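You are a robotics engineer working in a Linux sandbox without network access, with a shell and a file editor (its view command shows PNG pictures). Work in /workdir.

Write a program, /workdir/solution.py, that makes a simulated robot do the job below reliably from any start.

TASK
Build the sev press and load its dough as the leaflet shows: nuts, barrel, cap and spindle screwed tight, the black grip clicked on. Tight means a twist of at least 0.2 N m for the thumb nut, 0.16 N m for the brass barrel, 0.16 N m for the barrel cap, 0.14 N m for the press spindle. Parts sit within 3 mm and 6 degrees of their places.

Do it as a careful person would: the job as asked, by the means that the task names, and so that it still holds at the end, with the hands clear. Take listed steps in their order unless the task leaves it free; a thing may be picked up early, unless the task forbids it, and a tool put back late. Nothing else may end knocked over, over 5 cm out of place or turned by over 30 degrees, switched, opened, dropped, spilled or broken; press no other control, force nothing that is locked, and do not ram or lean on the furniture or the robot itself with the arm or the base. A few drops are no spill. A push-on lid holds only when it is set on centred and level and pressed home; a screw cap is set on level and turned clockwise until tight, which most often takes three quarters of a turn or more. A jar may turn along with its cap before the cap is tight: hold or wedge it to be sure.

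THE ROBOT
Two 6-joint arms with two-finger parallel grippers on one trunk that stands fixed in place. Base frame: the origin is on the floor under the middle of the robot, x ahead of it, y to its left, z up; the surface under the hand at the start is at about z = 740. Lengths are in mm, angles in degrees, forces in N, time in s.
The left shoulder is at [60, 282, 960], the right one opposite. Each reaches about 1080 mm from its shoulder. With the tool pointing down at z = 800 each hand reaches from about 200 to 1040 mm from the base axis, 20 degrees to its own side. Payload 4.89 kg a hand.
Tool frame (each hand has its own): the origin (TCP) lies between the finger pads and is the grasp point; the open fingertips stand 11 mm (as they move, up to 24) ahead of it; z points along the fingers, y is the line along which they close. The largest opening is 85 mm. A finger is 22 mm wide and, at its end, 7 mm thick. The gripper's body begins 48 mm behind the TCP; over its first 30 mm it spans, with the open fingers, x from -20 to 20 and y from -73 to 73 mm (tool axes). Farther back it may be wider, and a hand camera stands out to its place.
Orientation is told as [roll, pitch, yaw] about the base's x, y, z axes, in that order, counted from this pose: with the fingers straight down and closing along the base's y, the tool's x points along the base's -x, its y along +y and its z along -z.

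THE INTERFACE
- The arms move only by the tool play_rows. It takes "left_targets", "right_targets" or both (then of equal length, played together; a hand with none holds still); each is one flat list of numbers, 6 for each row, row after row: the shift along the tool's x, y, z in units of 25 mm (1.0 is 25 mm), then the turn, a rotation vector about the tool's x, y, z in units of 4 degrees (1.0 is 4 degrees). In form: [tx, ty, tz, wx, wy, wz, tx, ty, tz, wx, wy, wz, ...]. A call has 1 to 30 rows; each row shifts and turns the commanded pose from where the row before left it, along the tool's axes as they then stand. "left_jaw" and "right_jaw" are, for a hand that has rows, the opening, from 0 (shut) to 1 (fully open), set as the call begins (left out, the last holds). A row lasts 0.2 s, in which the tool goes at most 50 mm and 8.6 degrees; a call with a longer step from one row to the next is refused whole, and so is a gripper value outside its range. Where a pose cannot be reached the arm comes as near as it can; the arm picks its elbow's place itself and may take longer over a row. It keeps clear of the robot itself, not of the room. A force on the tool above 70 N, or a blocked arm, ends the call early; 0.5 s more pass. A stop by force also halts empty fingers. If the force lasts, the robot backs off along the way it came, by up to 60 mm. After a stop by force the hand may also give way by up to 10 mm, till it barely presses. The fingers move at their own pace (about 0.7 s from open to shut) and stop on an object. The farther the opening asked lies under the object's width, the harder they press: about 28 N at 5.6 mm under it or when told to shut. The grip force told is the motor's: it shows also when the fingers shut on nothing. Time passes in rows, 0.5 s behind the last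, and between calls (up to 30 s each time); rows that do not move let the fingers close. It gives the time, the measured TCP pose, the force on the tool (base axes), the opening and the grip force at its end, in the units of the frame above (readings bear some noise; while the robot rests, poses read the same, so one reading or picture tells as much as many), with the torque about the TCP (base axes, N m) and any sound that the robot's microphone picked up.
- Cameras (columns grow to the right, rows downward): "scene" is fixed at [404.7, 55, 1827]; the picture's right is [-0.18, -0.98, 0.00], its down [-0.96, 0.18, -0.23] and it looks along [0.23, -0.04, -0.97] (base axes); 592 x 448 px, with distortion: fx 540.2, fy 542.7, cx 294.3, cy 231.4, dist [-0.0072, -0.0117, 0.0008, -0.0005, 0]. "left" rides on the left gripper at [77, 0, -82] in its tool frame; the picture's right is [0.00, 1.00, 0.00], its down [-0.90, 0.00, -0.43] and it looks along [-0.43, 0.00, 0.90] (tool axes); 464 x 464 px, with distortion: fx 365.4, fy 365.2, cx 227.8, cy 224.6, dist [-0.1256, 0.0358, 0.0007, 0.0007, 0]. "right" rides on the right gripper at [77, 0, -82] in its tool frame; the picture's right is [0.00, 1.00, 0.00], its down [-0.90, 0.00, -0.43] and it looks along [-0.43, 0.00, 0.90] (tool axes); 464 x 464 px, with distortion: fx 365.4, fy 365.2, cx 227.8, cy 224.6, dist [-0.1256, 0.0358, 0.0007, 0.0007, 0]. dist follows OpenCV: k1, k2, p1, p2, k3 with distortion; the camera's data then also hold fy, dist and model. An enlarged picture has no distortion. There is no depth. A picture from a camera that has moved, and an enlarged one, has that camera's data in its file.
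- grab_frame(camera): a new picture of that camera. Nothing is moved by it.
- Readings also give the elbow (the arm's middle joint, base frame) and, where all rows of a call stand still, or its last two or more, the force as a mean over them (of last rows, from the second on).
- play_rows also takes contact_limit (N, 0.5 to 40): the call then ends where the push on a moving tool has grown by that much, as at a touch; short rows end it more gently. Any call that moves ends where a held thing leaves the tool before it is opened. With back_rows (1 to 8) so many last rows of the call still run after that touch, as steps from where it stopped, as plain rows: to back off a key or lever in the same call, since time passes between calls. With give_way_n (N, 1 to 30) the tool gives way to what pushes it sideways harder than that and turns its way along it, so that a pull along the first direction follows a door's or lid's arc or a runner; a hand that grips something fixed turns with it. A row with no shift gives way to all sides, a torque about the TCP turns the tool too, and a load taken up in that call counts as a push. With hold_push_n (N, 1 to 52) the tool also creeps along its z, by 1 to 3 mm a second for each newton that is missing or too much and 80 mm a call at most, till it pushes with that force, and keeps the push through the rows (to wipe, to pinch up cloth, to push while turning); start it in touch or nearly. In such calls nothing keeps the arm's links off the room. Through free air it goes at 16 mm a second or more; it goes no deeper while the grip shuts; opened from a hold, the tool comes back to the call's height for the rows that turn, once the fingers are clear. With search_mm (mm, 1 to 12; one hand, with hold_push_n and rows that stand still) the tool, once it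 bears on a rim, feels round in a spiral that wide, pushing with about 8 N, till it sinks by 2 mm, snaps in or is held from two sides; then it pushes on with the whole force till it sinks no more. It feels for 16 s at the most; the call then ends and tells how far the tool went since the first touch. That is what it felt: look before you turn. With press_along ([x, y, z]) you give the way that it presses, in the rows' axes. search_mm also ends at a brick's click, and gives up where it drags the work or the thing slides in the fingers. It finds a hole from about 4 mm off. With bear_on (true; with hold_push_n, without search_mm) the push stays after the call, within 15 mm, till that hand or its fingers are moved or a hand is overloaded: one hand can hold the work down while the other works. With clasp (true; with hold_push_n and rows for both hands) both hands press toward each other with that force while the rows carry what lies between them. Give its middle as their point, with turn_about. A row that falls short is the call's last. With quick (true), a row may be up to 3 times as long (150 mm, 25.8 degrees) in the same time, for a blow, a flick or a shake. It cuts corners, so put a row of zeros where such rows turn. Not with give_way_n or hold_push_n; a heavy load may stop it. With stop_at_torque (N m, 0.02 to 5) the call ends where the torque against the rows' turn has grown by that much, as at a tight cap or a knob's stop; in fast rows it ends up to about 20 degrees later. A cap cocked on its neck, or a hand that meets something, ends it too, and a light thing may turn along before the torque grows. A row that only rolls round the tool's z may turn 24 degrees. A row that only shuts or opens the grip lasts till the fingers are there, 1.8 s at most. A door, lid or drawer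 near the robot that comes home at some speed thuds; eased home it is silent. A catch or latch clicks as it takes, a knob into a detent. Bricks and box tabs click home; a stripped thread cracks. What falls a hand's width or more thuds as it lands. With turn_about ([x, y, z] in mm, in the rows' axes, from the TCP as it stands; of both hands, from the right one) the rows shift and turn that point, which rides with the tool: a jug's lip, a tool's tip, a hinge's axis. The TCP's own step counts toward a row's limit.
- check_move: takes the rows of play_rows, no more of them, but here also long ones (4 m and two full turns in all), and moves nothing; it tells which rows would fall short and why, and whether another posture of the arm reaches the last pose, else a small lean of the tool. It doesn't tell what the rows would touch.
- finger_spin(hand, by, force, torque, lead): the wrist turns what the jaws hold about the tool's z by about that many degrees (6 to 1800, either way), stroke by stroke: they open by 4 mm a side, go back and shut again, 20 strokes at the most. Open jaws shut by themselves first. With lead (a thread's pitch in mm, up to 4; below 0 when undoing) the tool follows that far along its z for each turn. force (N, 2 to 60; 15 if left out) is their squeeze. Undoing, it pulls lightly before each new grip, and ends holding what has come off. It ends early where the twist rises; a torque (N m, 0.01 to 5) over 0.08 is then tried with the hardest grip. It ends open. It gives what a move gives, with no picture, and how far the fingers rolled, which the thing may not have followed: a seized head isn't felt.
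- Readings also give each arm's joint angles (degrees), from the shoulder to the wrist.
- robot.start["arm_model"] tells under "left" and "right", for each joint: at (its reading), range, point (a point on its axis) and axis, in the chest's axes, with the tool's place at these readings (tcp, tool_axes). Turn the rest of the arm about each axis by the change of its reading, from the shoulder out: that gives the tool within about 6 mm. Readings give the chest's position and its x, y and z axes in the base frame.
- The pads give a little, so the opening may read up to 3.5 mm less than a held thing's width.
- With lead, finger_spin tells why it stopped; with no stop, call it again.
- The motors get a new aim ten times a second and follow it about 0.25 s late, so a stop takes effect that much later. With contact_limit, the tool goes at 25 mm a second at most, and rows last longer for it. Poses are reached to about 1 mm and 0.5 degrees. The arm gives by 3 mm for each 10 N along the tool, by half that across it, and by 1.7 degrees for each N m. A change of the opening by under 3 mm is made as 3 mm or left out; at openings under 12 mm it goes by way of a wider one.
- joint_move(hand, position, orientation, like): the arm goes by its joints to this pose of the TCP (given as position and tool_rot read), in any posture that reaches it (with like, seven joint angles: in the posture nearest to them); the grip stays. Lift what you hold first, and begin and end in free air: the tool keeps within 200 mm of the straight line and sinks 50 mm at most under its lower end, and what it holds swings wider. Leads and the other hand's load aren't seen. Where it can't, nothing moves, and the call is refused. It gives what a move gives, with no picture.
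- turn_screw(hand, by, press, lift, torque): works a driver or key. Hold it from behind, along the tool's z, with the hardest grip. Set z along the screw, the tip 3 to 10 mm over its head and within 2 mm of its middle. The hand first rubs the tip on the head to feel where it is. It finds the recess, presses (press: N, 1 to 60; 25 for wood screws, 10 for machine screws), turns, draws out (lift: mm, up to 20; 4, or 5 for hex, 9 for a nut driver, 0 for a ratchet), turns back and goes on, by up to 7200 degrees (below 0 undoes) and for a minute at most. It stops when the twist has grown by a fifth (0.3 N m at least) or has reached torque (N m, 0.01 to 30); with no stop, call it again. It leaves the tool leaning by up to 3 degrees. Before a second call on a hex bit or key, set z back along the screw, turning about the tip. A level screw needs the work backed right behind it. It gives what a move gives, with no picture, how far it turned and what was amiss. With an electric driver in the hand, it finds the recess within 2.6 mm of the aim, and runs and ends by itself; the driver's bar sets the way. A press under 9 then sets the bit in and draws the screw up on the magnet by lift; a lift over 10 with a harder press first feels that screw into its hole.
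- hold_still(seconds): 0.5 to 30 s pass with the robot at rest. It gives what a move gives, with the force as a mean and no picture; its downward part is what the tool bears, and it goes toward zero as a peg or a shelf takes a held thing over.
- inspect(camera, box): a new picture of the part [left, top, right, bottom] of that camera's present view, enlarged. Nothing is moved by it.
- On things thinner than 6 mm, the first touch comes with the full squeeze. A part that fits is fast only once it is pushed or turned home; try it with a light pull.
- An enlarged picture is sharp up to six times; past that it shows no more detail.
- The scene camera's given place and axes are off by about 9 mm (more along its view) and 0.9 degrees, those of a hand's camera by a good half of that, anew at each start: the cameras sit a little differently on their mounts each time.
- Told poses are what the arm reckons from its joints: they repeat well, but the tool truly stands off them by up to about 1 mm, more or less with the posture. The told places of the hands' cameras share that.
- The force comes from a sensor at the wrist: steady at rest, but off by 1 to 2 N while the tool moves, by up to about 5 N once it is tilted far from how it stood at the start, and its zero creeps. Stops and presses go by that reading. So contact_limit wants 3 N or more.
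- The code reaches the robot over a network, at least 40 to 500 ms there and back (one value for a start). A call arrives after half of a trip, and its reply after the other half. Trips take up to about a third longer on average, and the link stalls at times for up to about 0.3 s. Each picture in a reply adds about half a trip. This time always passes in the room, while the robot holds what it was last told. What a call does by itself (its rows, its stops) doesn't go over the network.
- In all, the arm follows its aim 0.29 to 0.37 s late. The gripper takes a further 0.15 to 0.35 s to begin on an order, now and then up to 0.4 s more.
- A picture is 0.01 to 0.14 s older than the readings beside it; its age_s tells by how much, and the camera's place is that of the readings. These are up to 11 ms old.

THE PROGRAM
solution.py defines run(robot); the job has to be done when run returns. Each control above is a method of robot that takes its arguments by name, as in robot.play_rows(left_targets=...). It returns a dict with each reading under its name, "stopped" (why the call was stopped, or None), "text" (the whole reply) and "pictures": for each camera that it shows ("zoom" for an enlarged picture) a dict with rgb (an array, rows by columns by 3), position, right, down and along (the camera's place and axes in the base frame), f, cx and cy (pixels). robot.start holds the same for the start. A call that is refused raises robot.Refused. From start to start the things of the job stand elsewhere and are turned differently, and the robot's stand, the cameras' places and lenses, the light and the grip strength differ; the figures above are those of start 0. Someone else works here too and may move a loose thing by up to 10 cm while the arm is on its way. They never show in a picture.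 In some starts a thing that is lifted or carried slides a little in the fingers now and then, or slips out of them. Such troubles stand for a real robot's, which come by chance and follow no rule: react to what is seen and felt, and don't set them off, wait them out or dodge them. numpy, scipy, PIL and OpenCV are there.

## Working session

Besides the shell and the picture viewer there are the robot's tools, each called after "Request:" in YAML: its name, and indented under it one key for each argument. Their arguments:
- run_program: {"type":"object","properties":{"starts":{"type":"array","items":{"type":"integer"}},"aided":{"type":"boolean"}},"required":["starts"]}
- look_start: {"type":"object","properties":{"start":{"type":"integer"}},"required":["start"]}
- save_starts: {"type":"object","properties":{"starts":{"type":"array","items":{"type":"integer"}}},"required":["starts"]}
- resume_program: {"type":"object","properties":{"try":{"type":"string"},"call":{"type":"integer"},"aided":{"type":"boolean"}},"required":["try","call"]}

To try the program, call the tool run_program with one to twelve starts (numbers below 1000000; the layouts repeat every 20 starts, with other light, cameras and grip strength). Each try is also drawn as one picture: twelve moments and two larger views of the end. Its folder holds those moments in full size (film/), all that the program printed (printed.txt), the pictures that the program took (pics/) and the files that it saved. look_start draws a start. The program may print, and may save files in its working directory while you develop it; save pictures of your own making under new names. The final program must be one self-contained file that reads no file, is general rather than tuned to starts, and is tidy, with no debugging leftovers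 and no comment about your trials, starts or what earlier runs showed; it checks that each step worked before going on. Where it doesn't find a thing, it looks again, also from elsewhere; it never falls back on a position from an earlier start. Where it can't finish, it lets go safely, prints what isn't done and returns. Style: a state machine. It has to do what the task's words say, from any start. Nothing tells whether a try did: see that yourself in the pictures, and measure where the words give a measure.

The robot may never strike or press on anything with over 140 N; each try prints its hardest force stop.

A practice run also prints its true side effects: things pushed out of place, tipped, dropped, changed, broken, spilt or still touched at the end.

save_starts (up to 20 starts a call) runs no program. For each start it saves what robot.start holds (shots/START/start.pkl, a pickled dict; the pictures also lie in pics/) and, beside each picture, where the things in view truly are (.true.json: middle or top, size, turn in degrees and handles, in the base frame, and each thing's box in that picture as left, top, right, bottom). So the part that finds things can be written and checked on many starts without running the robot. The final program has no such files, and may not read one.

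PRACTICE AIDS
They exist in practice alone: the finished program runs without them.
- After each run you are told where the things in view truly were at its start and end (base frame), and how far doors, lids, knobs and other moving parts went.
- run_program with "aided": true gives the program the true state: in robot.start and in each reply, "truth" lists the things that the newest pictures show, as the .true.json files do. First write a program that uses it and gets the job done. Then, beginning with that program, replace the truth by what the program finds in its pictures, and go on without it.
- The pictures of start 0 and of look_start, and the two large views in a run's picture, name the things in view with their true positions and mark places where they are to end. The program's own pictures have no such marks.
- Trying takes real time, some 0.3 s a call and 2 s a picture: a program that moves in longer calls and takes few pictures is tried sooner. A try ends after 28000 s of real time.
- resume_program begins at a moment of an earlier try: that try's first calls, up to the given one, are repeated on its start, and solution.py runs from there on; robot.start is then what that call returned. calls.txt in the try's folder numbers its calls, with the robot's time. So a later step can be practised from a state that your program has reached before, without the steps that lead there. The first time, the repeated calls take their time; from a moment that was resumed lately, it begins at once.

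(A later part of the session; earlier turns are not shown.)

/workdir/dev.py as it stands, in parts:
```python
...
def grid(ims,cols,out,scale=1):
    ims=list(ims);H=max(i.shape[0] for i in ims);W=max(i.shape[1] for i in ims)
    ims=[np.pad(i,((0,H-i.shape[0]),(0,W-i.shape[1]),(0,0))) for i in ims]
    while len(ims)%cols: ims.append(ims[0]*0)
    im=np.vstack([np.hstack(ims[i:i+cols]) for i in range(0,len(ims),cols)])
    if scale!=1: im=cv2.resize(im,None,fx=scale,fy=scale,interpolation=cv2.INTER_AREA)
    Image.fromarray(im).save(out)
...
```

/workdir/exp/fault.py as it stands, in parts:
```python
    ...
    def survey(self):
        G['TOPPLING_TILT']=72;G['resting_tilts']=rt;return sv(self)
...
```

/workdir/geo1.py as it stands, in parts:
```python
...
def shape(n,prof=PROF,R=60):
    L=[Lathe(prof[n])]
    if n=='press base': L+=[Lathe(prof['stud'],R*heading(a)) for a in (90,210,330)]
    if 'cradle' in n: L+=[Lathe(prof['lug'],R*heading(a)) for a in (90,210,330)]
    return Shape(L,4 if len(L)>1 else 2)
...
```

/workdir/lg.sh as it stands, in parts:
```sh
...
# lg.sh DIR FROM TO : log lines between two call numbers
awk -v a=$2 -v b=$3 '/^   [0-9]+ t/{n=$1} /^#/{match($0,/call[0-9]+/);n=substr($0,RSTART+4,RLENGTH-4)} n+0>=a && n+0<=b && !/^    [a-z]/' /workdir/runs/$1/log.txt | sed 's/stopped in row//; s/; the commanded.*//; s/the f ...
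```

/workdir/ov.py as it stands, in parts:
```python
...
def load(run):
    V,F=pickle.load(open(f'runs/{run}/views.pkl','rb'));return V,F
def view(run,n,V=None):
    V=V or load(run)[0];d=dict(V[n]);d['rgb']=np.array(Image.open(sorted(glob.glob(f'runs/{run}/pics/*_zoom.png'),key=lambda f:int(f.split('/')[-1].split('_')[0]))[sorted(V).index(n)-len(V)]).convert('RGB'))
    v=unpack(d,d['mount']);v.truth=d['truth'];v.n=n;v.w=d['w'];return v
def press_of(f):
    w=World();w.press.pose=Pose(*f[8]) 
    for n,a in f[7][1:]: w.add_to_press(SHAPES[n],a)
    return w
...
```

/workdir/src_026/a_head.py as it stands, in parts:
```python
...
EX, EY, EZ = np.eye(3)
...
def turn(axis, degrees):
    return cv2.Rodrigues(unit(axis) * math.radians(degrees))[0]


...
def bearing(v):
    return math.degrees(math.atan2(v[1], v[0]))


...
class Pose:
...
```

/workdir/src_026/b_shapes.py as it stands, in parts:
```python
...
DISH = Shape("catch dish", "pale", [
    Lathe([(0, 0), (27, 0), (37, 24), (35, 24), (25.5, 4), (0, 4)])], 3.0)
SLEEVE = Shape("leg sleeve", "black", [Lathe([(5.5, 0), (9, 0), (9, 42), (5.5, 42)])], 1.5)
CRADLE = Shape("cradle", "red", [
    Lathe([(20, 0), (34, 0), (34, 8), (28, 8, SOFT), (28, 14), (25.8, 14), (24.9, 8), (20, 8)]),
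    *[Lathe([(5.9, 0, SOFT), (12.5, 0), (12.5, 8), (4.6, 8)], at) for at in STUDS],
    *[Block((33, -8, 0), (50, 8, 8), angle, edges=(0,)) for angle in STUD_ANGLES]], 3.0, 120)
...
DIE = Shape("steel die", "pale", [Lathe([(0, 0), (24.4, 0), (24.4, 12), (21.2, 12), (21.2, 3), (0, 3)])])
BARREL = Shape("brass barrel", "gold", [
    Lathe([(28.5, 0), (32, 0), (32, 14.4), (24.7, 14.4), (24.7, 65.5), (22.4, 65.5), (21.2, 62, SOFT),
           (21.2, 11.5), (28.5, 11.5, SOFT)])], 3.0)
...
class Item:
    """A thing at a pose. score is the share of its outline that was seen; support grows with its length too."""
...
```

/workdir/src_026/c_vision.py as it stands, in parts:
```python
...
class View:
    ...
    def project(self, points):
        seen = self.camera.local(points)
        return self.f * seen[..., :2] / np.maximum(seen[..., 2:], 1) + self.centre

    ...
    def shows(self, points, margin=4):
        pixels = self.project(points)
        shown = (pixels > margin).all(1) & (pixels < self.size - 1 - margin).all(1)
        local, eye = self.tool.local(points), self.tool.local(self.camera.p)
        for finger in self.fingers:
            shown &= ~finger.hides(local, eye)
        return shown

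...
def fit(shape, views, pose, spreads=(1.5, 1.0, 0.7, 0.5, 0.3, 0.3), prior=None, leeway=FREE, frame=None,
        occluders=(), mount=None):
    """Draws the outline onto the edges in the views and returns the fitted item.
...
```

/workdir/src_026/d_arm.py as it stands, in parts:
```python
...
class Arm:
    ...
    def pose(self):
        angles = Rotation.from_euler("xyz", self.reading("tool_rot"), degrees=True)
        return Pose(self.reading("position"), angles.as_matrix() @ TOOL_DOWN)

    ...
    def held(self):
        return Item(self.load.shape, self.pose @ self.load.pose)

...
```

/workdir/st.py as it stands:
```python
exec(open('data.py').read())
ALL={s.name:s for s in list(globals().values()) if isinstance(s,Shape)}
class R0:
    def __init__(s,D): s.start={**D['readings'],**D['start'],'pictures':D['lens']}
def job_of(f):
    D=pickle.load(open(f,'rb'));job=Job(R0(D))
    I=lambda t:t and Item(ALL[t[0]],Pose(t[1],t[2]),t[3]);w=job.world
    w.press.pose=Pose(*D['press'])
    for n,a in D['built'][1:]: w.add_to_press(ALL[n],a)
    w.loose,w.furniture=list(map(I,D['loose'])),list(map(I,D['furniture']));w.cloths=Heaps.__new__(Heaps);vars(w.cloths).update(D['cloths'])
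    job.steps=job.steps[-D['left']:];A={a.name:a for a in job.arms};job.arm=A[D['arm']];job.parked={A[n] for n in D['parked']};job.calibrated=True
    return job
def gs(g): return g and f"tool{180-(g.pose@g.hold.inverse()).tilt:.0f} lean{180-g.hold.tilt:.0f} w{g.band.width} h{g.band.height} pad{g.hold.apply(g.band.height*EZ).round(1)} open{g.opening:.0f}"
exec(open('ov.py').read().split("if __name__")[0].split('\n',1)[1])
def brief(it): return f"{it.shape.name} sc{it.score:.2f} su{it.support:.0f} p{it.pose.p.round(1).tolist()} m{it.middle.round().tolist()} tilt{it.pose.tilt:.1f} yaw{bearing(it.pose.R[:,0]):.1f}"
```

View /workdir/start0/pics/000_scene.png

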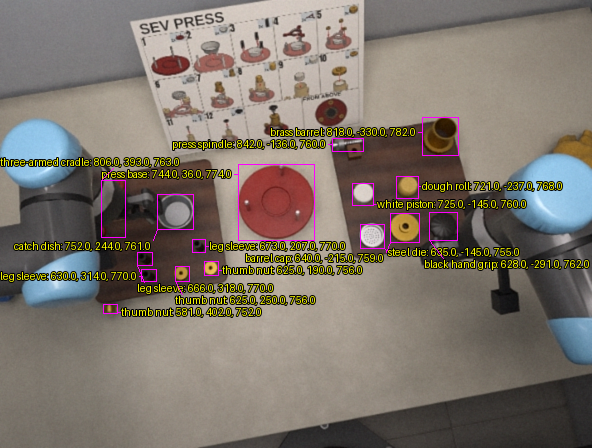

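```bash
cd /workdir; sed -n '478,490p;512,612p' runs/026_start123/log.txt | grep -v ",107[45]\.[0-9]\]\|, 107[45]\.[0-9]\]\|^    [a-z]" | sed 's/, /,/g; s/stopped in row//; s/the force on the tool changed.*/touch/' | cut -c1-165
```

```text
   384 t634.3 r n1 jaw=0 p[782.3,-227.3,808.4] r[0.2,0.4,71.9] F[-0.3,-0.7,0.5] T[-0.03,-0.08,0.01] w49.3 g44.0   
   385 t635.8 r n4  p[782.3,-227.7,835.8] r[0.2,0.5,71.9] F[-0.5,0.4,-1.5] T[-0.05,-0.07,-0.01] w49.3 g44.4   
# fit_part brass barrel call385 t635.8
  FAULT drop at 15/15
   386 t639.7 r n15  p[686.6,154.6,916.1] r[0.0,0.2,101.2] F[-0.9,0.2,-1.6] T[-0.03,-0.14,0.0] w49.3 g44.1   
   387 t640.8 r n1 jaw=58.3 p[686.7,154.5,916.2] r[0.0,0.2,101.2] F[-0.6,0.4,0.7] T[-0.07,-0.1,-0.01] w58.4 g0.1   
   388 t642.4 r n1 jaw=0 p[686.7,154.4,916.0] r[0.0,0.2,101.2] F[-1.1,0.3,0.7] T[-0.06,-0.15,0.0] w0.0 g32.7   
  SETBACK injected drop
# recover brass barrel call388 t642.4
   389 t643.3 r n1  p[686.7,154.4,916.0] r[0.0,0.2,101.2] F[-0.8,0.2,0.6] T[-0.04,-0.13,-0.01] w0.0 g32.2   
   390 t644.2 r n1  p[686.7,154.4,916.0] r[0.0,0.2,101.2] F[-0.8,0.1,0.7] T[-0.04,-0.13,-0.01] w0.0 g31.6   
   391 t645.1 r n1  p[686.7,154.4,916.0] r[0.0,0.2,101.2] F[-0.7,0.2,0.6] T[-0.04,-0.11,-0.01] w0.0 g32.5   
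   392 t646.3 r n1 jaw=12 p[686.7,154.4,916.0] r[0.0,0.2,101.2] F[-0.9,0.0,0.7] T[-0.03,-0.14,0.0] w11.9 g0.1   
# locate brass barrel call417 t666.8
   418 t699.0 l n2 jaw=85 p[450.3,480.5,1069.6] r[0.4,0.5,0.0] F[0.9,-0.2,-0.6] T[0.01,0.13,0.02] w84.7 g0.0   
   419 t701.6 r n9 jaw=85 p[688.5,153.3,946.1] r[-0.2,-0.1,63.2] F[-0.5,0.3,0.5] T[-0.07,-0.07,0.0] w85.0 g0.0   
   421 t703.6 r n6 jaw=85 p[686.8,153.8,946.0] r[0.0,-0.4,-176.5] F[-1.0,0.3,0.8] T[-0.04,-0.14,-0.01] w85.0 g0.3   
  > locate.recognise v[420,422] brass barrel sc0.80 su254 p[687.0,154.1,808.1] tilt0.0 yaw-0.0 TRUE [688.0,154.0,840.0] tilt0 z[808.0,873.0]
# pick brass barrel call422 t703.6
  > grasp None
  > grasp tool0 lean0 Band(width=49.4,height=48,depth=10) pad[ 0.   0.  10.9] open63
   423 t708.5 r n2 jaw=63.4 p[687.4,153.5,902.1] r[0.0,0.3,170.5] F[-1.0,0.1,0.1] T[-0.01,-0.16,0.0] w63.3 g0.1   
  > pick.fit v[420,422,424] brass barrel sc0.81 su377 p[686.9,154.1,808.1] tilt0.0 yaw-129.6 TRUE [688.0,154.0,840.0] tilt0 z[808.0,873.0]
  > pick.fit v[424] brass barrel sc0.76 su125 p[686.8,154.2,808.0] tilt0.1 yaw-129.6 TRUE [688.0,154.0,840.0] tilt0 z[808.0,873.0]
   425 t711.6 r n11 contact=4 p[687.1,154.3,867.0] r[0.0,0.3,170.5] F[-0.9,0.2,0.5] T[-0.05,-0.12,0.01] w63.3 g0.0   
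   426 t713.8 r n1 jaw=0 p[687.2,154.5,867.1] r[0.0,0.3,170.5] F[-1.1,0.1,0.4] T[-0.03,-0.13,0.02] w49.3 g44.3   
   427 t793.4 spin {'hand': 'right','by': -1080,'force': 40,'lead': -3} t: 793.4 left_position: [450.1,480.1,1069.8] left_tool_rot: [0.4,0.5,0.0] left_ft_force: [0.5
   428 t794.9 r n4  p[689.0,152.6,902.6] r[-0.4,0.0,-6.1] F[-1.1,-0.2,-2.4] T[0.01,-0.15,-0.02] w49.3 g44.3   
# set_down brass barrel call428 t794.9
   429 t798.0 r n11  p[479.4,140.7,823.6] r[0.0,0.0,0.1] F[-1.0,-0.3,-2.3] T[0.04,-0.14,0.01] w49.3 g44.8   
  > see_load.fit v[430] brass barrel sc0.35 su22 p[479.1,140.3,764.6] tilt0.0 yaw60.1 TRUE [480.0,141.0,795.0] tilt1 z[762.0,828.0]
  > see_load.best_fit v[430] brass barrel sc0.78 su123 p[479.0,140.4,762.6] tilt0.6 yaw59.5 TRUE [480.0,141.0,795.0] tilt1 z[762.0,828.0]
   431 t801.1 r n8 contact=4 p[479.9,139.7,801.6] r[-0.1,0.0,0.1] F[-0.7,0.1,-1.3] T[-0.04,-0.09,0.0] w49.3 g44.8 STOP  8 (right hand): touch
   432 t802.4 r n1 jaw=62.3 p[479.9,139.7,801.7] r[-0.1,0.0,0.1] F[-0.6,-0.1,0.8] T[0.01,-0.1,0.01] w62.6 g0.1   
   433 t803.8 r n3  p[480.0,139.6,836.6] r[-0.1,0.0,0.1] F[-1.0,0.2,0.0] T[-0.01,-0.13,-0.02] w62.6 g0.0   
# locate brass barrel call433 t803.8
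   434 t805.6 r n2 jaw=85 p[479.6,139.5,878.7] r[0.0,-0.1,12.0] F[-1.0,-0.1,0.0] T[0.01,-0.15,-0.01] w85.0 g0.1   
   436 t807.6 r n6 jaw=85 p[480.0,138.7,878.1] r[0.0,-0.2,-108.2] F[-0.6,0.1,0.5] T[-0.03,-0.08,0.0] w85.0 g0.1   
  > locate.recognise v[435,437] brass barrel sc0.81 su252 p[479.6,139.5,740.2] tilt0.1 yaw59.5 TRUE [481.0,140.0,773.0] tilt0 z[740.0,805.0]
# pick brass barrel call437 t807.6
  > grasp tool0 lean0 Band(width=49.4,height=48,depth=10) pad[ 0.   0.  10.9] open63
   438 t810.1 r n1 jaw=63.4 p[479.4,139.4,833.8] r[-0.1,0.3,-104.7] F[-1.1,-0.1,0.5] T[0.01,-0.15,0.02] w63.3 g0.1   
  > pick.fit v[435,437,439] brass barrel sc0.82 su374 p[479.6,139.5,740.2] tilt0.2 yaw-44.9 TRUE [481.0,140.0,773.0] tilt0 z[740.0,805.0]
  > pick.fit v[439] brass barrel sc0.77 su129 p[479.7,139.4,740.3] tilt0.3 yaw-44.9 TRUE [481.0,140.0,773.0] tilt0 z[740.0,805.0]
   440 t813.2 r n11 contact=4 p[479.3,139.5,799.8] r[-0.1,0.3,-104.7] F[-1.0,0.1,1.0] T[-0.02,-0.15,0.01] w63.3 g0.1   
   441 t815.4 r n1 jaw=0 p[479.3,139.5,799.8] r[0.0,0.3,-104.7] F[-0.7,0.4,0.5] T[-0.05,-0.16,0.0] w48.6 g44.3   
   442 t816.9 r n4  p[479.8,139.8,827.1] r[-0.1,0.3,-104.7] F[-1.2,0.2,-2.0] T[-0.03,-0.16,-0.02] w48.6 g44.4   
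# fit_part brass barrel call442 t816.9
   443 t820.4 r n13  p[687.1,153.9,915.3] r[0.1,0.2,-33.9] F[-0.9,-0.3,-1.9] T[0.03,-0.11,0.0] w48.6 g44.8   
  > see_load.fit v[444] brass barrel sc0.71 su104 p[686.1,153.9,855.9] tilt0.2 yaw26.1 TRUE [687.0,154.0,888.0] tilt0 z[856.0,921.0]
  > see_load.best_fit v[444] brass barrel sc0.73 su109 p[686.0,153.9,856.0] tilt0.2 yaw25.9 TRUE [687.0,154.0,888.0] tilt0 z[856.0,921.0]
  > see_press.best_fit v[445,444] press sc0.38 su62 p[688.3,152.2,739.8] tilt0.2 yaw107.7 TRUE [689.0,152.0,774.0] tilt0 z[740.0,808.0]
  > see_seat.fit v[444] cradle sc0.39 su18 p[688.3,152.3,793.8] tilt0.0 yaw107.6 TRUE [695.0,139.0,801.0] tilt0 z[794.0,808.0]
   446 t824.3 r n3  p[688.6,152.2,879.6] r[-0.1,-0.1,-33.6] F[-1.0,-0.1,-1.7] T[0.0,-0.13,0.01] w48.6 g44.6   
   447 t825.2 r n1  p[689.5,152.3,879.2] r[-0.1,0.0,-34.1] F[-0.8,-0.2,-1.8] T[0.05,-0.12,0.02] w48.6 g43.9   
   448 t827.1 r n6 contact=4 p[689.6,152.2,867.7] r[0.0,0.3,-33.8] F[-1.1,0.1,-1.9] T[-0.02,-0.16,0.02] w48.6 g44.5 STOP  6 (right hand): touch
# start_thread brass barrel call448 t827.1
   449 t830.4 r n13 hold=3.5 p[688.9,152.0,866.9] r[-0.1,0.1,-123.5] F[-0.4,3.7,0.6] T[-0.01,-0.18,0.05] w48.6 g44.1   
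   450 t832.7 r n12 contact=6 p[688.9,152.0,866.9] r[-0.1,0.1,-123.5] F[-1.0,0.6,-2.4] T[0.06,-0.22,0.02] w48.6 g44.2 STOP  9 (right hand): touch
   451 t834.0 r n1 jaw=58.6 p[688.6,150.7,867.1] r[-0.1,0.1,-123.5] F[-0.7,0.0,0.5] T[0.0,-0.08,0.01] w59.1 g0.1   
# screw brass barrel call451 t834.0
   452 t837.8 r n15  p[689.0,152.3,866.5] r[0.1,-0.2,-163.9] F[-1.2,0.2,0.1] T[-0.03,-0.17,0.0] w59.1 g0.0   
   453 t840.0 r n1 jaw=0 p[689.0,152.3,866.8] r[-0.1,-0.3,-163.9] F[-0.7,0.0,0.0] T[-0.01,-0.11,0.0] w48.6 g44.1   
   454 t844.0 r n14 hold=3 stop=0.18 p[689.2,152.3,864.5] r[0.0,0.0,-130.2] F[-0.9,0.5,2.9] T[-0.02,-0.14,0.04] w48.6 g44.3   
   455 t845.4 r n1 jaw=59.4 p[689.2,152.4,863.3] r[0.0,0.0,-130.2] F[-1.0,0.1,0.2] T[-0.03,-0.13,0.02] w59.1 g0.0   
   456 t849.1 r n15  p[687.9,152.2,863.6] r[-0.3,-0.5,-163.5] F[-0.6,0.1,0.3] T[-0.03,-0.08,0.0] w59.1 g0.0   
   457 t851.3 r n1 jaw=0 p[688.0,152.1,863.8] r[-0.3,-0.5,-163.5] F[-0.5,0.0,0.0] T[-0.04,-0.07,0.0] w49.3 g43.6   
   458 t856.2 r n22 hold=3 stop=0.18 p[689.1,151.3,861.9] r[-0.2,0.1,-98.3] F[0.1,0.5,0.7] T[-0.03,-0.13,-0.23] w49.3 g44.0 STOP  20 (right hand): the torque grew by
   459 t857.1 r n1  p[689.0,151.3,861.9] r[-0.2,0.1,-104.0] F[-1.0,-0.1,0.3] T[-0.01,-0.14,0.3] w49.3 g44.3   
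   460 t858.4 r n1 jaw=59.4 p[689.0,151.3,861.9] r[-0.2,0.1,-104.6] F[-1.1,0.0,0.3] T[0.01,-0.16,0.0] w59.5 g0.0   
   461 t859.8 r n3  p[688.5,150.9,897.2] r[-0.2,0.1,-104.6] F[-1.0,-0.1,0.4] T[0.01,-0.12,0.0] w59.5 g0.0   
# check brass barrel call461 t859.8
   462 t861.3 r n1 jaw=85 p[688.9,152.6,938.0] r[-0.2,0.1,-104.6] F[-1.1,0.0,0.1] T[0.01,-0.14,0.0] w85.0 g0.0   
  > see_press.best_fit v[464] press sc0.39 su37 p[688.0,152.1,740.1] tilt0.0 yaw104.2 TRUE [689.0,152.0,774.0] tilt0 z[740.0,808.0]
  > see_seated.best_fit v[463] brass barrel sc0.76 su125 p[688.1,152.3,802.8] tilt0.1 yaw104.2 TRUE [689.0,153.0,836.0] tilt0 z[803.0,868.0]
# next_step brass barrel call464 t861.3
# locate dough roll call464 t861.3
   465 t866.2 r n8 jaw=85 p[760.3,-154.1,874.6] r[0.0,-0.3,-49.4] F[-0.8,-0.3,0.7] T[0.04,-0.11,0.02] w85.0 g0.0   
   467 t868.3 r n6 jaw=85 p[760.2,-154.9,873.6] r[0.2,0.1,70.4] F[-0.6,-0.2,0.3] T[0.01,-0.08,-0.01] w85.0 g0.1   
  > locate.recognise v[466,468] dough roll sc0.82 su151 p[759.7,-155.1,788.8] tilt179.9 yaw180.0 TRUE [761.0,-155.0,768.0] tilt0 z[749.0,787.0]
# pick dough roll call468 t868.3
  > grasp tool0 lean0 Band(width=38,height=30,depth=6) pad[ 0.   0.  16.7] open52
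   469 t870.8 r n1 jaw=52 p[759.4,-155.5,832.7] r[-0.3,0.0,74.8] F[-0.8,0.1,0.4] T[-0.01,-0.11,0.02] w52.5 g0.1   
  > pick.fit v[466,468,470] dough roll sc0.83 su219 p[759.9,-155.2,750.8] tilt0.2 yaw-150.4 TRUE [761.0,-155.0,768.0] tilt0 z[749.0,787.0]
  > pick.fit v[470] dough roll sc0.74 su74 p[760.0,-155.6,751.0] tilt0.2 yaw-150.4 TRUE [761.0,-155.0,768.0] tilt0 z[749.0,787.0]
   471 t873.9 r n11 contact=4 p[760.6,-155.0,797.6] r[0.1,-0.3,74.8] F[-0.9,0.1,0.4] T[0.0,-0.15,0.02] w52.5 g0.0   
   472 t874.8 r n1  p[759.7,-155.6,797.6] r[0.1,-0.3,74.3] F[-1.0,0.0,0.4] T[0.0,-0.14,0.0] w52.5 g0.1   
   473 t876.1 r n1 jaw=41 p[759.7,-155.6,797.6] r[0.1,-0.3,74.3] F[-0.8,-0.2,0.4] T[0.03,-0.12,0.0] w41.3 g0.2   
   474 t877.5 r n1 jaw=34.5 p[759.7,-155.6,798.0] r[0.1,-0.3,74.3] F[-0.7,0.0,1.3] T[-0.01,-0.11,-0.01] w35.3 g2.3   
   475 t878.4 r n1  p[759.7,-155.6,798.0] r[0.1,-0.3,74.3] F[-0.5,-0.1,1.7] T[0.0,-0.1,0.0] w35.3 g2.7   
   476 t879.9 r n4  p[759.4,-155.5,825.9] r[0.1,-0.3,74.3] F[-0.8,-0.3,-0.8] T[0.04,-0.12,-0.01] w35.3 g2.6   
# fit_part dough roll call476 t879.9
   477 t883.6 r n13  p[686.5,151.3,949.0] r[0.0,0.1,104.6] F[-0.7,-0.2,0.0] T[0.04,-0.1,0.02] w35.3 g1.7   
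  > see_press.best_fit v[479,478] press sc0.51 su265 p[688.2,151.9,740.3] tilt0.0 yaw104.1 TRUE [689.0,152.0,774.0] tilt0 z[740.0,808.0]
  > see_seat.fit v[478] brass barrel sc0.71 su99 p[688.2,152.1,803.3] tilt0.0 yaw104.1 TRUE [689.0,153.0,836.0] tilt0 z[803.0,868.0]
   480 t886.1 r n2  p[688.5,151.7,921.8] r[0.0,0.1,104.6] F[-0.8,0.2,0.0] T[-0.02,-0.12,0.02] w35.3 g2.6   
   481 t887.8 r n5 contact=4 p[688.7,151.6,912.3] r[0.0,0.0,104.6] F[-0.5,-0.5,0.3] T[0.05,-0.05,0.0] w35.3 g3.0   
   482 t889.9 r n7 contact=4 p[688.2,152.2,892.3] r[0.0,0.0,104.6] F[-1.6,0.0,-0.2] T[0.0,-0.21,0.03] w35.3 g2.0   
   483 t891.3 r n1 jaw=44.3 p[688.2,152.2,892.3] r[0.0,0.0,104.6] F[-1.4,0.0,0.3] T[0.0,-0.2,0.03] w44.8 g0.1   
   484 t892.6 r n3  p[688.1,152.2,927.9] r[0.0,0.0,104.6] F[-1.3,0.2,0.2] T[-0.04,-0.17,-0.01] w44.8 g0.1   
# check dough roll call484 t892.6
   485 t894.4 r n2 jaw=85 p[672.6,210.3,929.1] r[0.0,0.0,108.1] F[-0.8,-0.3,0.2] T[0.05,-0.12,0.0] w84.7 g0.1   
  > see_press.best_fit v[487] press sc0.44 su81 p[688.2,152.3,740.2] tilt0.0 yaw104.3 TRUE [689.0,152.0,774.0] tilt0 z[740.0,808.0]
  > see_dough.best_fit v[486] dough roll sc0.68 su54 p[688.3,151.4,805.4] tilt1.3 yaw104.3 TRUE [689.0,151.0,824.0] tilt0 z[805.0,843.0]
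```

```bash
cd /workdir; cat ov.py | head -30; cat dev.py | head -20; grep -n "^# survey\|^# locate" runs/026_start123/log.txt | tail -26 | head -8; ls runs/026_start123/*.pkl | tr '\n' ' '
```

```text
exec(open('data.py').read())
def load(run):
    V,F=pickle.load(open(f'runs/{run}/views.pkl','rb'));return V,F
def view(run,n,V=None):
    V=V or load(run)[0];d=dict(V[n]);d['rgb']=np.array(Image.open(sorted(glob.glob(f'runs/{run}/pics/*_zoom.png'),key=lambda f:int(f.split('/')[-1].split('_')[0]))[sorted(V).index(n)-len(V)]).convert('RGB'))
    v=unpack(d,d['mount']);v.truth=d['truth'];v.n=n;v.w=d['w'];return v
def press_of(f):
    w=World();w.press.pose=Pose(*f[8]) 
    for n,a in f[7][1:]: w.add_to_press(SHAPES[n],a)
    return w
def item_of(f):
    return Item(press_of(f).press.shape if f[3]=='press' else SHAPES[f[3]],Pose(f[4],f[5]),f[6])
def tag(im,t): cv2.putText(im,t,(4,14),0,.45,(255,255,0),1,cv2.LINE_AA);return im
if __name__=='__main__' and __import__('sys').argv[0]=='ov.py':
    import sys
    ims=[]
    for a in sys.argv[2:]:
        run,ns=a.split(':');V,F=load(run)
        for n in map(int,ns.split(',')):
            v=view(run,n,V);fs=[f for f in F if n in f[2] and f[3]!='press' or f[2][0]==n]
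            for f in fs[-2:] or [None]:
                im=overlay(v,[item_of(f)] if f else [],1,press_of(f).fitted if f and f[0]=='check' else ())
                ims.append(tag(im,f'{run[4:]} {n} '+(f'{f[0]}.{f[1]} {f[6]:.2f}' if f else '')))
    grid(ims,int(sys.argv[1]),'v/a.png')
import os,pickle,glob,json,time
for f in sorted(glob.glob('/workdir/src/[a-i]_*.py')): exec(compile(open(f).read(),f,'exec'))
from PIL import Image
class FakeArm:
    def __init__(s,d,mount=None,opening=85): s.name=d['h'];s.pose=Pose(d['p'],d['R']);s.opening=opening;s.mount=np.zeros(6) if mount is None else mount
def overlay(v,items,z=1,occ=()):
    im=cv2.resize((np.sqrt(v.rgb/255.)*255).astype(np.uint8),None,fx=z,fy=z,interpolation=cv2.INTER_CUBIC)
    for it in items:
        P,uv,n=v.outline(it.shape,it.pose,occ)
        if not len(P): continue
        off,st=v.nearest_edges(uv,n,1.5)
        for u,o,s in zip(uv,off,st):
            cv2.circle(im,tuple(np.round(((u+.5)*z-.5)*16).astype(int)),14,(0,255,0) if abs(o)<1.3 and s>.4 else (255,0,255),-1,cv2.LINE_AA,4)
    return im
def grid(ims,cols,out,scale=1):
    ims=list(ims);H=max(i.shape[0] for i in ims);W=max(i.shape[1] for i in ims)
    ims=[np.pad(i,((0,H-i.shape[0]),(0,W-i.shape[1]),(0,0))) for i in ims]
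    while len(ims)%cols: ims.append(ims[0]*0)
    im=np.vstack([np.hstack(ims[i:i+cols]) for i in range(0,len(ims),cols)])
    if scale!=1: im=cv2.resize(im,None,fx=scale,fy=scale,interpolation=cv2.INTER_AREA)
544:# locate brass barrel call433 t803.8
585:# locate dough roll call464 t861.3
614:# locate white piston call487 t894.4
638:# survey white piston call504 t920.6
668:# locate white piston call529 t939.4
676:# survey white piston call535 t984.4
706:# locate white piston call560 t1004.6
715:# survey white piston call567 t1054.3
runs/026_start123/state108.pkl runs/026_start123/state117.pkl runs/026_start123/state130.pkl runs/026_start123/state142.pkl runs/026_start123/state155.pkl runs/026_start123/state164.pkl runs/026_start123/state205.pkl runs/026_start123/state257.pkl runs/026_start123/state302.pkl runs/026_start123/state311.pkl runs/026_start123/state355.pkl runs/026_start123/state366.pkl runs/026_start123/state376.pkl runs/026_start123/state385.pkl runs/026_start123/state45.pkl runs/026_start123/state464.pkl runs/026_start123/state476.pkl runs/026_start123/state487.pkl runs/026_start123/state496.pkl runs/026_start123/state54.pkl runs/026_start123/state65.pkl runs/026_start123/state74.pkl runs/026_start123/state87.pkl runs/026_start123/state96.pkl runs/026_start123/views.pkl 
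```

```bash
cd /workdir; rm -rf src_026; cp -r src src_026; cat > t39.py <<'E'
exec(open('st.py').read())
def mosaic(views,x0=120):
    xs,ys=np.arange(x0,1010,3.),np.arange(-700,820,3.)
    P=np.stack(np.broadcast_arrays(xs[:,None],ys,752.),-1);acc=np.full((len(views),*P.shape),np.nan,np.float32)
    for v,a in zip(views,acc):
        px=v.project(P).astype(np.float32);sh=((px>0)&(px<v.size)).all(-1);sh[sh]=v.shows(P[sh])
        a[sh]=cv2.remap(v.rgb,px,None,cv2.INTER_LINEAR)[sh]
    im=np.nan_to_num(np.nanmedian(acc,0)).astype(np.uint8)
    for x in (200,290): im[int((x-x0)/3),::4]=(255,0,0)
    return im[::-1,::-1].copy()
import warnings;warnings.simplefilter('ignore')
run='026_start123';V,F=load(run)
ims=[mosaic([view(run,n,V) for n in sorted(V) if a<n<=b]) for a,b in((504,529),(535,560))]
for s in (1,6,13,18): ims.append(mosaic(survey(s)))
grid(ims,2,'v/a.png')
E
python t39.py
```

```text
(no output)
```

View /workdir/v/a.png

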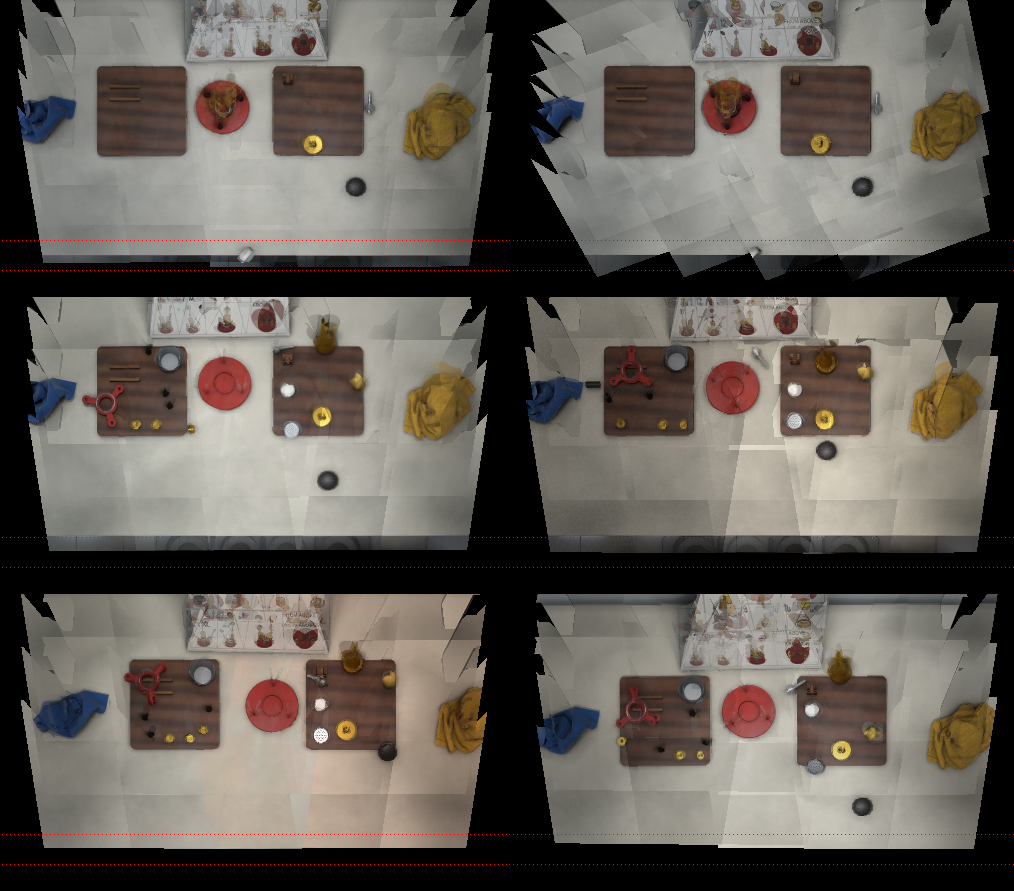

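```bash
cd /workdir; grep -n "^#\|FAULT\|SETBACK" runs/026_start128/log.txt | sed -n '/cradle/,/steel die/p' | cut -c1-80 | awk '{printf "%s | ", $0} END{print ""}' | sed 's/[0-9]*:# //g; s/ t[0-9.]*//g' | cut -c1-2500; cat > t40.py <<'E'
exec(open('st.py').read())
V,F=load('026_start128');last=None
for n in sorted(V):
    for t in V[n]['truth'] or []:
        if 'dish' in t['name']:
            c=(t['centre'],t.get('tilt'))
            if c!=last: print(n,c)
            last=c
E
python t40.py | head -20
```

```text
locate cradle call156 | pick cradle call160 | fit_part cradle call165 | 226:  SETBACK a move was stopped (stopped in row 17 (left hand):he heldhing  | recover cradle call169 | survey cradle call173 | locate cradle call198 | pick cradle call203 | fit_part cradle call211 | check cradle call220 | next_step cradle call223 | locatehumb nut call223 | pickhumb nut call227 | fit_parthumb nut call232 | start_threadhumb nut call239 | screwhumb nut call242 | checkhumb nut call265 | next_stephumb nut call268 | locatehumb nut call268 | pickhumb nut call272 | fit_parthumb nut call277 | start_threadhumb nut call284 | screwhumb nut call287 | checkhumb nut call311 | next_stephumb nut call314 | locatehumb nut call314 | pickhumb nut call318 | fit_parthumb nut call326 | 425:  FAULT drop at 12/12 | 429:  SETBACK injected drop | recoverhumb nut call329 | surveyhumb nut call334 | locatehumb nut call359 | pickhumb nut call364 | set_downhumb nut call371 | locatehumb nut call376 | pickhumb nut call381 | fit_parthumb nut call386 | start_threadhumb nut call391 | screwhumb nut call394 | checkhumb nut call417 | next_stephumb nut call420 | locate steel die call420 | 
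2 ([765.0, 224.0, 761.0], 0)
65 ([668.0, 21.0, 764.0], 0)
176 ([672.0, 25.0, 781.0], 54)
213 ([661.0, 9.0, 768.0], 8)
313 ([660.0, 10.0, 768.0], 8)
474 ([660.0, 10.0, 767.0], 8)
552 ([660.0, 11.0, 767.0], 8)
```

```bash
cd /workdir; cat exp/debug.py | cut -c1-260; ls runs/026_start128/*.pkl runs/026_start121/*.pkl runs/026_start139/*.pkl | sed 's/.*start//; s/.pkl//; s/state//' | tr '\n' ' '; sed -n 95,190p src/c_vision.py
```

```text
# ---- development only
import pickle,time,traceback
RESUME=None
class Spy:
    def __init__(s,robot):
        s.robot,s.start,s.Refused,s.n,s.t,s.T=robot,robot.start,robot.Refused,0,0,{}
        s.f=open('log.txt','w',buffering=1)
    def log(s,*a): print(*a,file=s.f)
    def __getattr__(s,name):
        def call(**k):
            try: r=getattr(s.robot,name)(**k)
            except s.Refused as e: s.log('   REFUSED',name,e);raise
            s.n+=1;s.t=r.get('t',s.t)
            if name=='play_rows':
                for h in('left','right'):
                    if h+'_targets' in k:
                        o={a:b for a,b in k.items() if 'targets' not in a and a not in('turn_about','press_along')}
                        o=' '.join(f"{a.split('_')[0] if 'jaw' not in a else 'jaw'}={b*85 if 'jaw' in a else b:.3g}" for a,b in o.items())
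                        s.log(f"   {s.n} t{s.t} {h[0]} n{len(k[h+'_targets'])//6} {o} p{r[h+'_position']} r{r[h+'_tool_rot']} F{r[h+'_ft_force']} T{r[h+'_ft_torque']} w{r[h+'_gripper_width']} g{r[h+'_gripper_force']}",('STOP '+r['stopped'][:110]) if r['stopped
            if name=='finger_spin': s.log(f'   {s.n} t{s.t} spin',k,r['text'].replace('\n',' ')[:900])
            for t in r.get('truth') or []: s.T[t['name'],tuple(t['centre'])]=t
            if name=='inspect': s.last=r.get('truth')
            return r
        return call
def brief(it): return f"{it.shape.name} sc{it.score:.2f} su{it.support:.0f} p{it.pose.p.round(1).tolist()} tilt{it.pose.tilt:.1f} yaw{bearing(it.pose.R[:,0]):.1f}"
VIEWS={};FITS=[]
def patch(spy,job):
    G=globals();depth=[0]
    vi=View.__init__
    def init(self,picture,arm):
        vi(self,picture,arm);self.n=spy.n
        VIEWS[spy.n]=dict(p=self.told.p,R=self.told.R,f=self.f,c=self.centre+.5,h=arm.name,tp=self.tool.p,tR=self.tool.R,w=arm.opening,mount=arm.mount.copy(),truth=spy.last)
    View.__init__=init
    def spyfit(name):
        f=G[name]
        def g(*a,**k):
            import sys
            who=sys._getframe(1).f_code.co_name;depth[0]+=1
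            try: r=f(*a,**k)
            finally: depth[0]-=1
            if depth[0]==0 and hasattr(Job,who) or name=='calibrate':
                it=r[1] if name=='calibrate' else r;vs=a[0] if name=='calibrate' else a[1]
                tr=[t for t in (VIEWS[vs[-1].n]['truth'] or []) if it.shape.name.split()[-1] in t['name'] and np.linalg.norm(it.middle-t['centre'])<40]
                spy.log(f'  > {who}.{name} v{[v.n for v in vs]}',brief(it),*[f"TRUE {t['centre']} tilt{t['tilt']} z{t['foot_top_z']}" for t in tr])
                FITS.append((who,name,[v.n for v in vs],it.shape.name,it.pose.p,it.pose.R,it.score,[(sh.name,at) for sh,at in job.world.built],(job.world.press.pose.p,job.world.press.pose.R)))
            return r
        G[name]=g
    for n in('fit','best_fit','recognise','calibrate'): spyfit(n)
    pg=G['plan_grasp']
    def plan(world,arm,item,*a):
        g=pg(world,arm,item,*a)
        spy.log('  > grasp',g and f"tool{180-(g.pose@g.hold.inverse()).tilt:.0f} lean{180-g.hold.tilt:.0f} {g.band} pad{g.hold.apply(g.band.height*EZ).round(1)} open{g.opening:.0f}");return g
    G['plan_grasp']=plan
    def wrapstate(name):
        f=getattr(Job,name)
        def g(self,*a):
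            spy.log(f"# {name} {self.step.shape.name if self.steps else ''} call{spy.n} t{spy.t}")
            if name in('locate','fit_part') and self.visits[getattr(self,name)]==1:
                pickle.dump(dump(self,name),open(f'state{spy.n}.pkl','wb'))
            try: return f(self,*a)
            except Setback as e: spy.log('  SETBACK',e);raise
            finally:
                if name=='survey': spy.log('  found',*['\n    '+brief(i) for i in self.world.loose+self.world.furniture])
        g.__name__=name;setattr(Job,name,g)
    for n in 'survey locate pick set_down fit_part start_thread screw click try_grip check next_step recover finish give_up'.split():
        if hasattr(Job,n): wrapstate(n)
ALL={s.name:s for s in globals().values() if isinstance(s,Shape)}
def dump(job,state):
    w=job.world;I=lambda i:i and (i.shape.name,i.pose.p,i.pose.R,i.score)
    return dict(state=state,built=[(s.name,a) for s,a in w.built],press=(w.press.pose.p,w.press.pose.R),loose=[I(i) for i in w.loose],furniture=[I(i) for i in w.furniture],
      cloths=vars(w.cloths),left=len(job.steps),arm=job.arm.name,parked=[a.name for a in job.parked],mounts=[a.mount for a in job.arms],load=I(job.arm.load),
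      start={k:job.robot.start[k] for k in('arm_model','chest position')},lens={a.name:{**a.lens,'rgb':np.zeros((464,464,0))} for a in job.arms},readings={k:v for k,v in job.arm.readings.items() if k!='pictures'})
def run(robot):
    spy=Spy(robot);state=None
    if RESUME:
        D=pickle.load(open(RESUME,'rb'));spy.n=int(RESUME.split('state')[-1][:-4])
        spy.start={**D['readings'],**robot.start,**D['start'],'pictures':D['lens']}
    job=Job(spy);patch(spy,job)
    if 'faults' in globals() and not RESUME: faults(spy,job)
    if RESUME:
        I=lambda t:t and Item(ALL[t[0]],Pose(t[1],t[2]),t[3]);w=job.world
        w.press.pose=Pose(*D['press'])
        for n,a in D['built'][1:]: w.add_to_press(ALL[n],a)
        w.loose,w.furniture=list(map(I,D['loose'])),list(map(I,D['furniture']));w.cloths=Heaps.__new__(Heaps);vars(w.cloths).update(D['cloths'])
        job.steps=job.steps[-D['left']:];A={a.name:a for a in job.arms};job.arm=A[D['arm']];job.parked={A[n] for n in D['parked']};job.calibrated=True
        for a,m in zip(job.arms,D['mounts']): a.mount=m
        job.arm.load=I(D['load']);state=getattr(job,D['state'])
    try: job.run(state) if state else job.run()
    except Exception: print(traceback.format_exc(limit=-3));spy.log(traceback.format_exc())
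    finally: pickle.dump((VIEWS,FITS),open('views.pkl','wb'));print('time',spy.t,'calls',spy.n)
121/111 121/120 121/133 121/142 121/155 121/248 121/261 121/271 121/308 121/317 121/353 121/376 121/412 121/423 121/435 121/45 121/493 121/516 121/54 121/547 121/559 121/568 121/581 121/591 121/65 121/74 121/views 128/101 128/112 128/121 128/134 128/143 128/156 128/165 128/223 128/232 128/268 128/277 128/314 128/326 128/420 128/430 128/442 128/45 128/451 128/475 128/486 128/499 128/508 128/521 128/530 128/54 128/553 128/562 128/595 128/604 128/92 128/views 139/109 139/118 139/131 139/140 139/153 139/162 139/200 139/209 139/249 139/258 139/297 139/307 139/319 139/331 139/45 139/505 139/517 139/529 139/538 139/54 139/551 139/65 139/74 139/770 139/795 139/806 139/87 139/96 139/views         _, pixels, normals = self.outline(shape, pose, occluders, 1.7)
        direction = np.round(np.arctan2(normals[:, 1], normals[:, 0]) * 8 / math.pi).astype(int) % 8
        column, row = np.round((pixels + 0.5) / shrink - 0.5).astype(int).T
        windows = sliding_window_view(self.edge_map(shrink, border), (2 * border + 1,) * 2, axis=(1, 2))
        return windows[direction, row, column].sum(0, np.int32) / 100, len(pixels), shrink


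def search(shape, views, guesses, shifts, cell=1.0, occluders=()):
    """For each guessed pose, the best of the given shifts. Returns (score, pose), best first."""
    results = []
    reach = np.linalg.norm(shifts, axis=1).max()
    for guess in guesses:
        middle = guess.apply(shape.middle)
        total, count = 0, 10
        for view in views:
            scores, points, shrink = view.shift_scores(shape, guess, reach, cell, occluders)
            moved = (view.project(middle + shifts) - view.project(middle)) / shrink + len(scores) // 2
            column, row = np.clip(np.round(moved).astype(int), 0, len(scores) - 1).T
            total, count = total + scores[row, column], count + points
        best = int(np.argmax(total))
        results.append((total[best] / count, guess.moved(shifts[best])))
    return sorted(results, key=lambda result: -result[0])


def shift_grid(across, up, step):
    ticks = np.arange(-int(across / step), int(across / step) + 1) * step
    heights = np.arange(-int(up / step / 1.5), int(up / step / 1.5) + 1) * step * 1.5
    grid = np.stack(np.meshgrid(ticks, ticks, heights), -1).reshape(-1, 3)
    return grid[np.hypot(grid[:, 0], grid[:, 1]) <= across]


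FREE = (20, 20, 20, 30, 30, 30)


def fit(shape, views, pose, spreads=(1.5, 1.0, 0.7, 0.5, 0.3, 0.3), prior=None, leeway=FREE, frame=None,
        occluders=(), mount=None):
    """Draws the outline onto the edges in the views and returns the fitted item.

    leeway says how far (mm, degrees) the thing may be from the prior pose, in the given frame or else in its
    own. With mount, the camera's offset on its hand is fitted too and updated in place. Each view may shift
    a little by itself, as the arm stands slightly off its told pose.
    """
    prior = prior or pose
    size = 12 + 2 * len(views)
    slack = np.zeros((len(views), 2))
    weights = np.diag(1 / np.r_[leeway[:3], np.radians(leeway[3:]), [5] * 3, [0.009] * 3,
                                [0.3 if len(views) > 1 else 1e-3] * (size - 12)])
    if frame:
        there = frame.inverse() @ prior
        lever = np.cross(there.p, there.R.T).T
        weights[:6, :6] = weights[:6, :6] @ np.block([[there.R, lever], [0 * lever, there.R]])
    stiffness = weights.T @ weights
    for spread in spreads:
        normal, pull = stiffness.copy(), np.zeros(size)
        matched, count = np.zeros(4), np.zeros(4)  # for edges that face each of four ways
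        for k, view in enumerate(views):
            if mount is not None:
                view.camera = view.told.nudged(mount)
            points, pixels, normals = view.outline(shape, pose, occluders)
            if len(points) == 0:
                continue
            scale = view.scale(pose.p)
            offset, strength = view.nearest_edges(pixels - slack[k] * scale, normals, max(1.0, spread * scale))
            weight = strength / (1 + (offset / max(1.0, 0.8 * spread * scale)) ** 2) ** 2
            seen = view.camera.local(pose.apply(points))
            rate = np.c_[normals, -(normals * seen[:, :2]).sum(1) / seen[:, 2]] * (view.f / seen[:, 2:])
            own = rate @ view.camera.R.T @ pose.R
            jacobian = np.zeros((len(points), size))
            jacobian[:, :6] = np.c_[own, np.cross(points, own)]
            if mount is not None:
                jacobian[:, 6:12] = -np.c_[rate, np.cross(seen, rate)]
            jacobian[:, 12 + 2 * k:14 + 2 * k] = -rate[:, :2]
            noise = max(1.0, 0.3 * scale) ** 2
            normal += jacobian.T @ (jacobian * weight[:, None]) / noise
            pull += jacobian.T @ (weight * offset) / noise
            facing = np.arctan2(normals[:, 1], normals[:, 0]) - math.radians(bearing(view.camera.R[:, 0]))
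            share = np.cos(facing[:, None] - np.arange(4) * math.pi / 4) ** 4 / 1.5
            matched += (strength * np.exp(-0.5 * (offset / max(0.8, 0.35 * scale)) ** 2)) @ share
            count += share.sum(0)
        away = prior.inverse() @ pose
        pull -= stiffness @ np.r_[away.p, np.radians(rotvec(away.R)), np.zeros(6) if mount is None else mount,
                                  slack.ravel()]
        step = np.linalg.solve(normal, pull)
        pose = pose.nudged(step[:6])
        slack += step[12:].reshape(-1, 2)
        if mount is not None:
            mount += step[6:12]
    shares = matched / (count + 6)
    return Item(shape, pose, (shares.mean() + shares.min()) / 2, (matched - 0.35 * count).sum())


def best_fit(shape, views, guesses, shifts, cell=1.0, keep=4, occluders=(), **options):
    """Searches round the guesses, fits the best few and returns the best of those."""
    starts = search(shape, views, guesses, shifts, cell, occluders)[:keep]
    return max((fit(shape, views, pose, occluders=occluders, **options) for _, pose in starts),
               key=lambda item: item.support)
```

```bash
cd /workdir; cat > t41.py <<'E'
exec(open('st.py').read())
import sys
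SHAPES=ALL
for run in sys.argv[1:]:
    V,F=load(run);out=[];held=None
    for f in F:
        if f[0]=='see_load': held=Item(ALL[f[3]],Pose(f[4],f[5]))
        if f[0]=='see_press' and len(f[2])==2 and held.shape in (SLEEVE,CRADLE,BARREL):
            w=press_of(f);w.press.pose=Pose(f[4],turn(EZ,bearing(f[5][:,0])));fitted=w.fitted
            item=next(i for i in fitted if i.shape is (DIE if held.shape is BARREL else DISH))
            views=[view(run,n,V) for n in f[2]]
            seen=fit(item.shape,views,item.pose,occluders=[held]+[o for o in fitted if o is not item])
            out.append(f"{held.shape.name[-6:-4]}:{seen.score:.2f}/{np.linalg.norm(seen.pose.p-item.pose.p):.1f}/{seen.pose.tilt:.0f}")
    print(run[9:],*out)
E
(python t41.py $(cd runs; ls -d 026_*) > v/o1.txt 2>&1 &  python t41.py $(cd runs; ls -d 021_*) > v/o2.txt 2>&1; wait); cat v/o1.txt v/o2.txt
```

```text
121 sl:0.72/1.2/0 sl:0.71/1.1/1 cr:0.81/0.5/0 ba:0.64/5.2/4 ba:0.00/0.0/0
122 sl:0.74/0.5/0 sl:0.68/1.0/0 sl:0.75/0.9/0 ba:0.62/5.1/3 ba:0.00/0.0/0
123 sl:0.60/1.1/1 sl:0.72/0.8/1 sl:0.76/0.7/0 cr:0.72/0.5/0 ba:0.56/19.5/3 ba:0.00/0.0/0
126 sl:0.76/1.2/1 sl:0.15/1.3/3 sl:0.80/0.3/0 cr:0.64/0.5/1 ba:0.59/4.2/5 ba:0.00/0.0/0
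128 sl:0.69/1.7/2 sl:0.61/1.5/1 sl:0.73/0.6/1 cr:0.18/0.6/1 ba:0.53/5.9/3 ba:0.00/0.0/0
130 sl:0.84/0.2/0 sl:0.85/0.2/0 sl:0.84/0.4/0
131 sl:0.67/0.3/1 sl:0.62/0.4/1 sl:0.67/1.2/1 cr:0.66/1.5/1 ba:0.63/17.1/3
135 sl:0.85/0.2/0 sl:0.75/0.4/0 sl:0.85/0.5/0 ba:0.43/5.6/2 ba:0.00/0.0/0
137 sl:0.73/1.0/1 sl:0.79/0.8/0 sl:0.76/0.6/1 cr:0.52/0.7/1 ba:0.54/4.8/4 ba:0.00/0.0/0
139 sl:0.77/1.9/1 sl:0.79/0.3/0 sl:0.86/0.5/0 cr:0.67/0.7/1 ba:0.57/0.3/2 ba:0.00/0.0/0
62 sl:0.70/1.4/0 sl:0.70/1.4/0 sl:0.69/1.0/1 cr:0.60/1.7/0 ba:0.65/15.5/2 ba:0.00/0.0/0
65 sl:0.71/1.2/1 sl:0.74/1.2/0 sl:0.70/1.0/1 cr:0.66/1.2/0 ba:0.43/2.1/3 ba:0.00/0.0/0
66 sl:0.76/0.8/1 sl:0.78/0.2/1 sl:0.79/1.3/2 cr:0.65/0.7/1 ba:0.60/12.7/3 ba:0.00/0.0/0
68 sl:0.78/0.6/0 sl:0.78/0.6/0 sl:0.78/0.7/0 cr:0.66/0.9/0 ba:0.64/11.8/2 ba:0.00/0.0/0
70 sl:0.74/1.2/0 sl:0.75/1.1/0 sl:0.73/0.7/1 cr:0.65/1.0/1 ba:0.48/5.1/3 ba:0.00/0.0/0
71 sl:0.82/0.4/0 sl:0.80/0.4/0 sl:0.80/0.4/0 cr:0.68/0.9/0 ba:0.48/5.1/1 ba:0.00/0.0/0
75 sl:0.71/1.3/1 sl:0.76/0.6/0 sl:0.71/1.1/1 cr:0.66/0.6/1 ba:0.50/1.7/1 ba:0.00/0.0/0
77 sl:0.73/1.5/1 sl:0.74/0.2/0 sl:0.84/0.4/0 cr:0.64/0.7/1 ba:0.62/17.7/1 ba:0.00/0.0/0
79 sl:0.72/1.8/1 sl:0.76/0.8/0 sl:0.76/0.2/0 cr:0.66/0.7/1 ba:0.50/3.5/6 ba:0.00/0.0/0
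80 sl:0.86/0.6/0 sl:0.74/1.0/1 sl:0.38/7.1/2 cr:0.67/0.8/0 ba:0.56/4.3/4 ba:0.00/0.0/0
```

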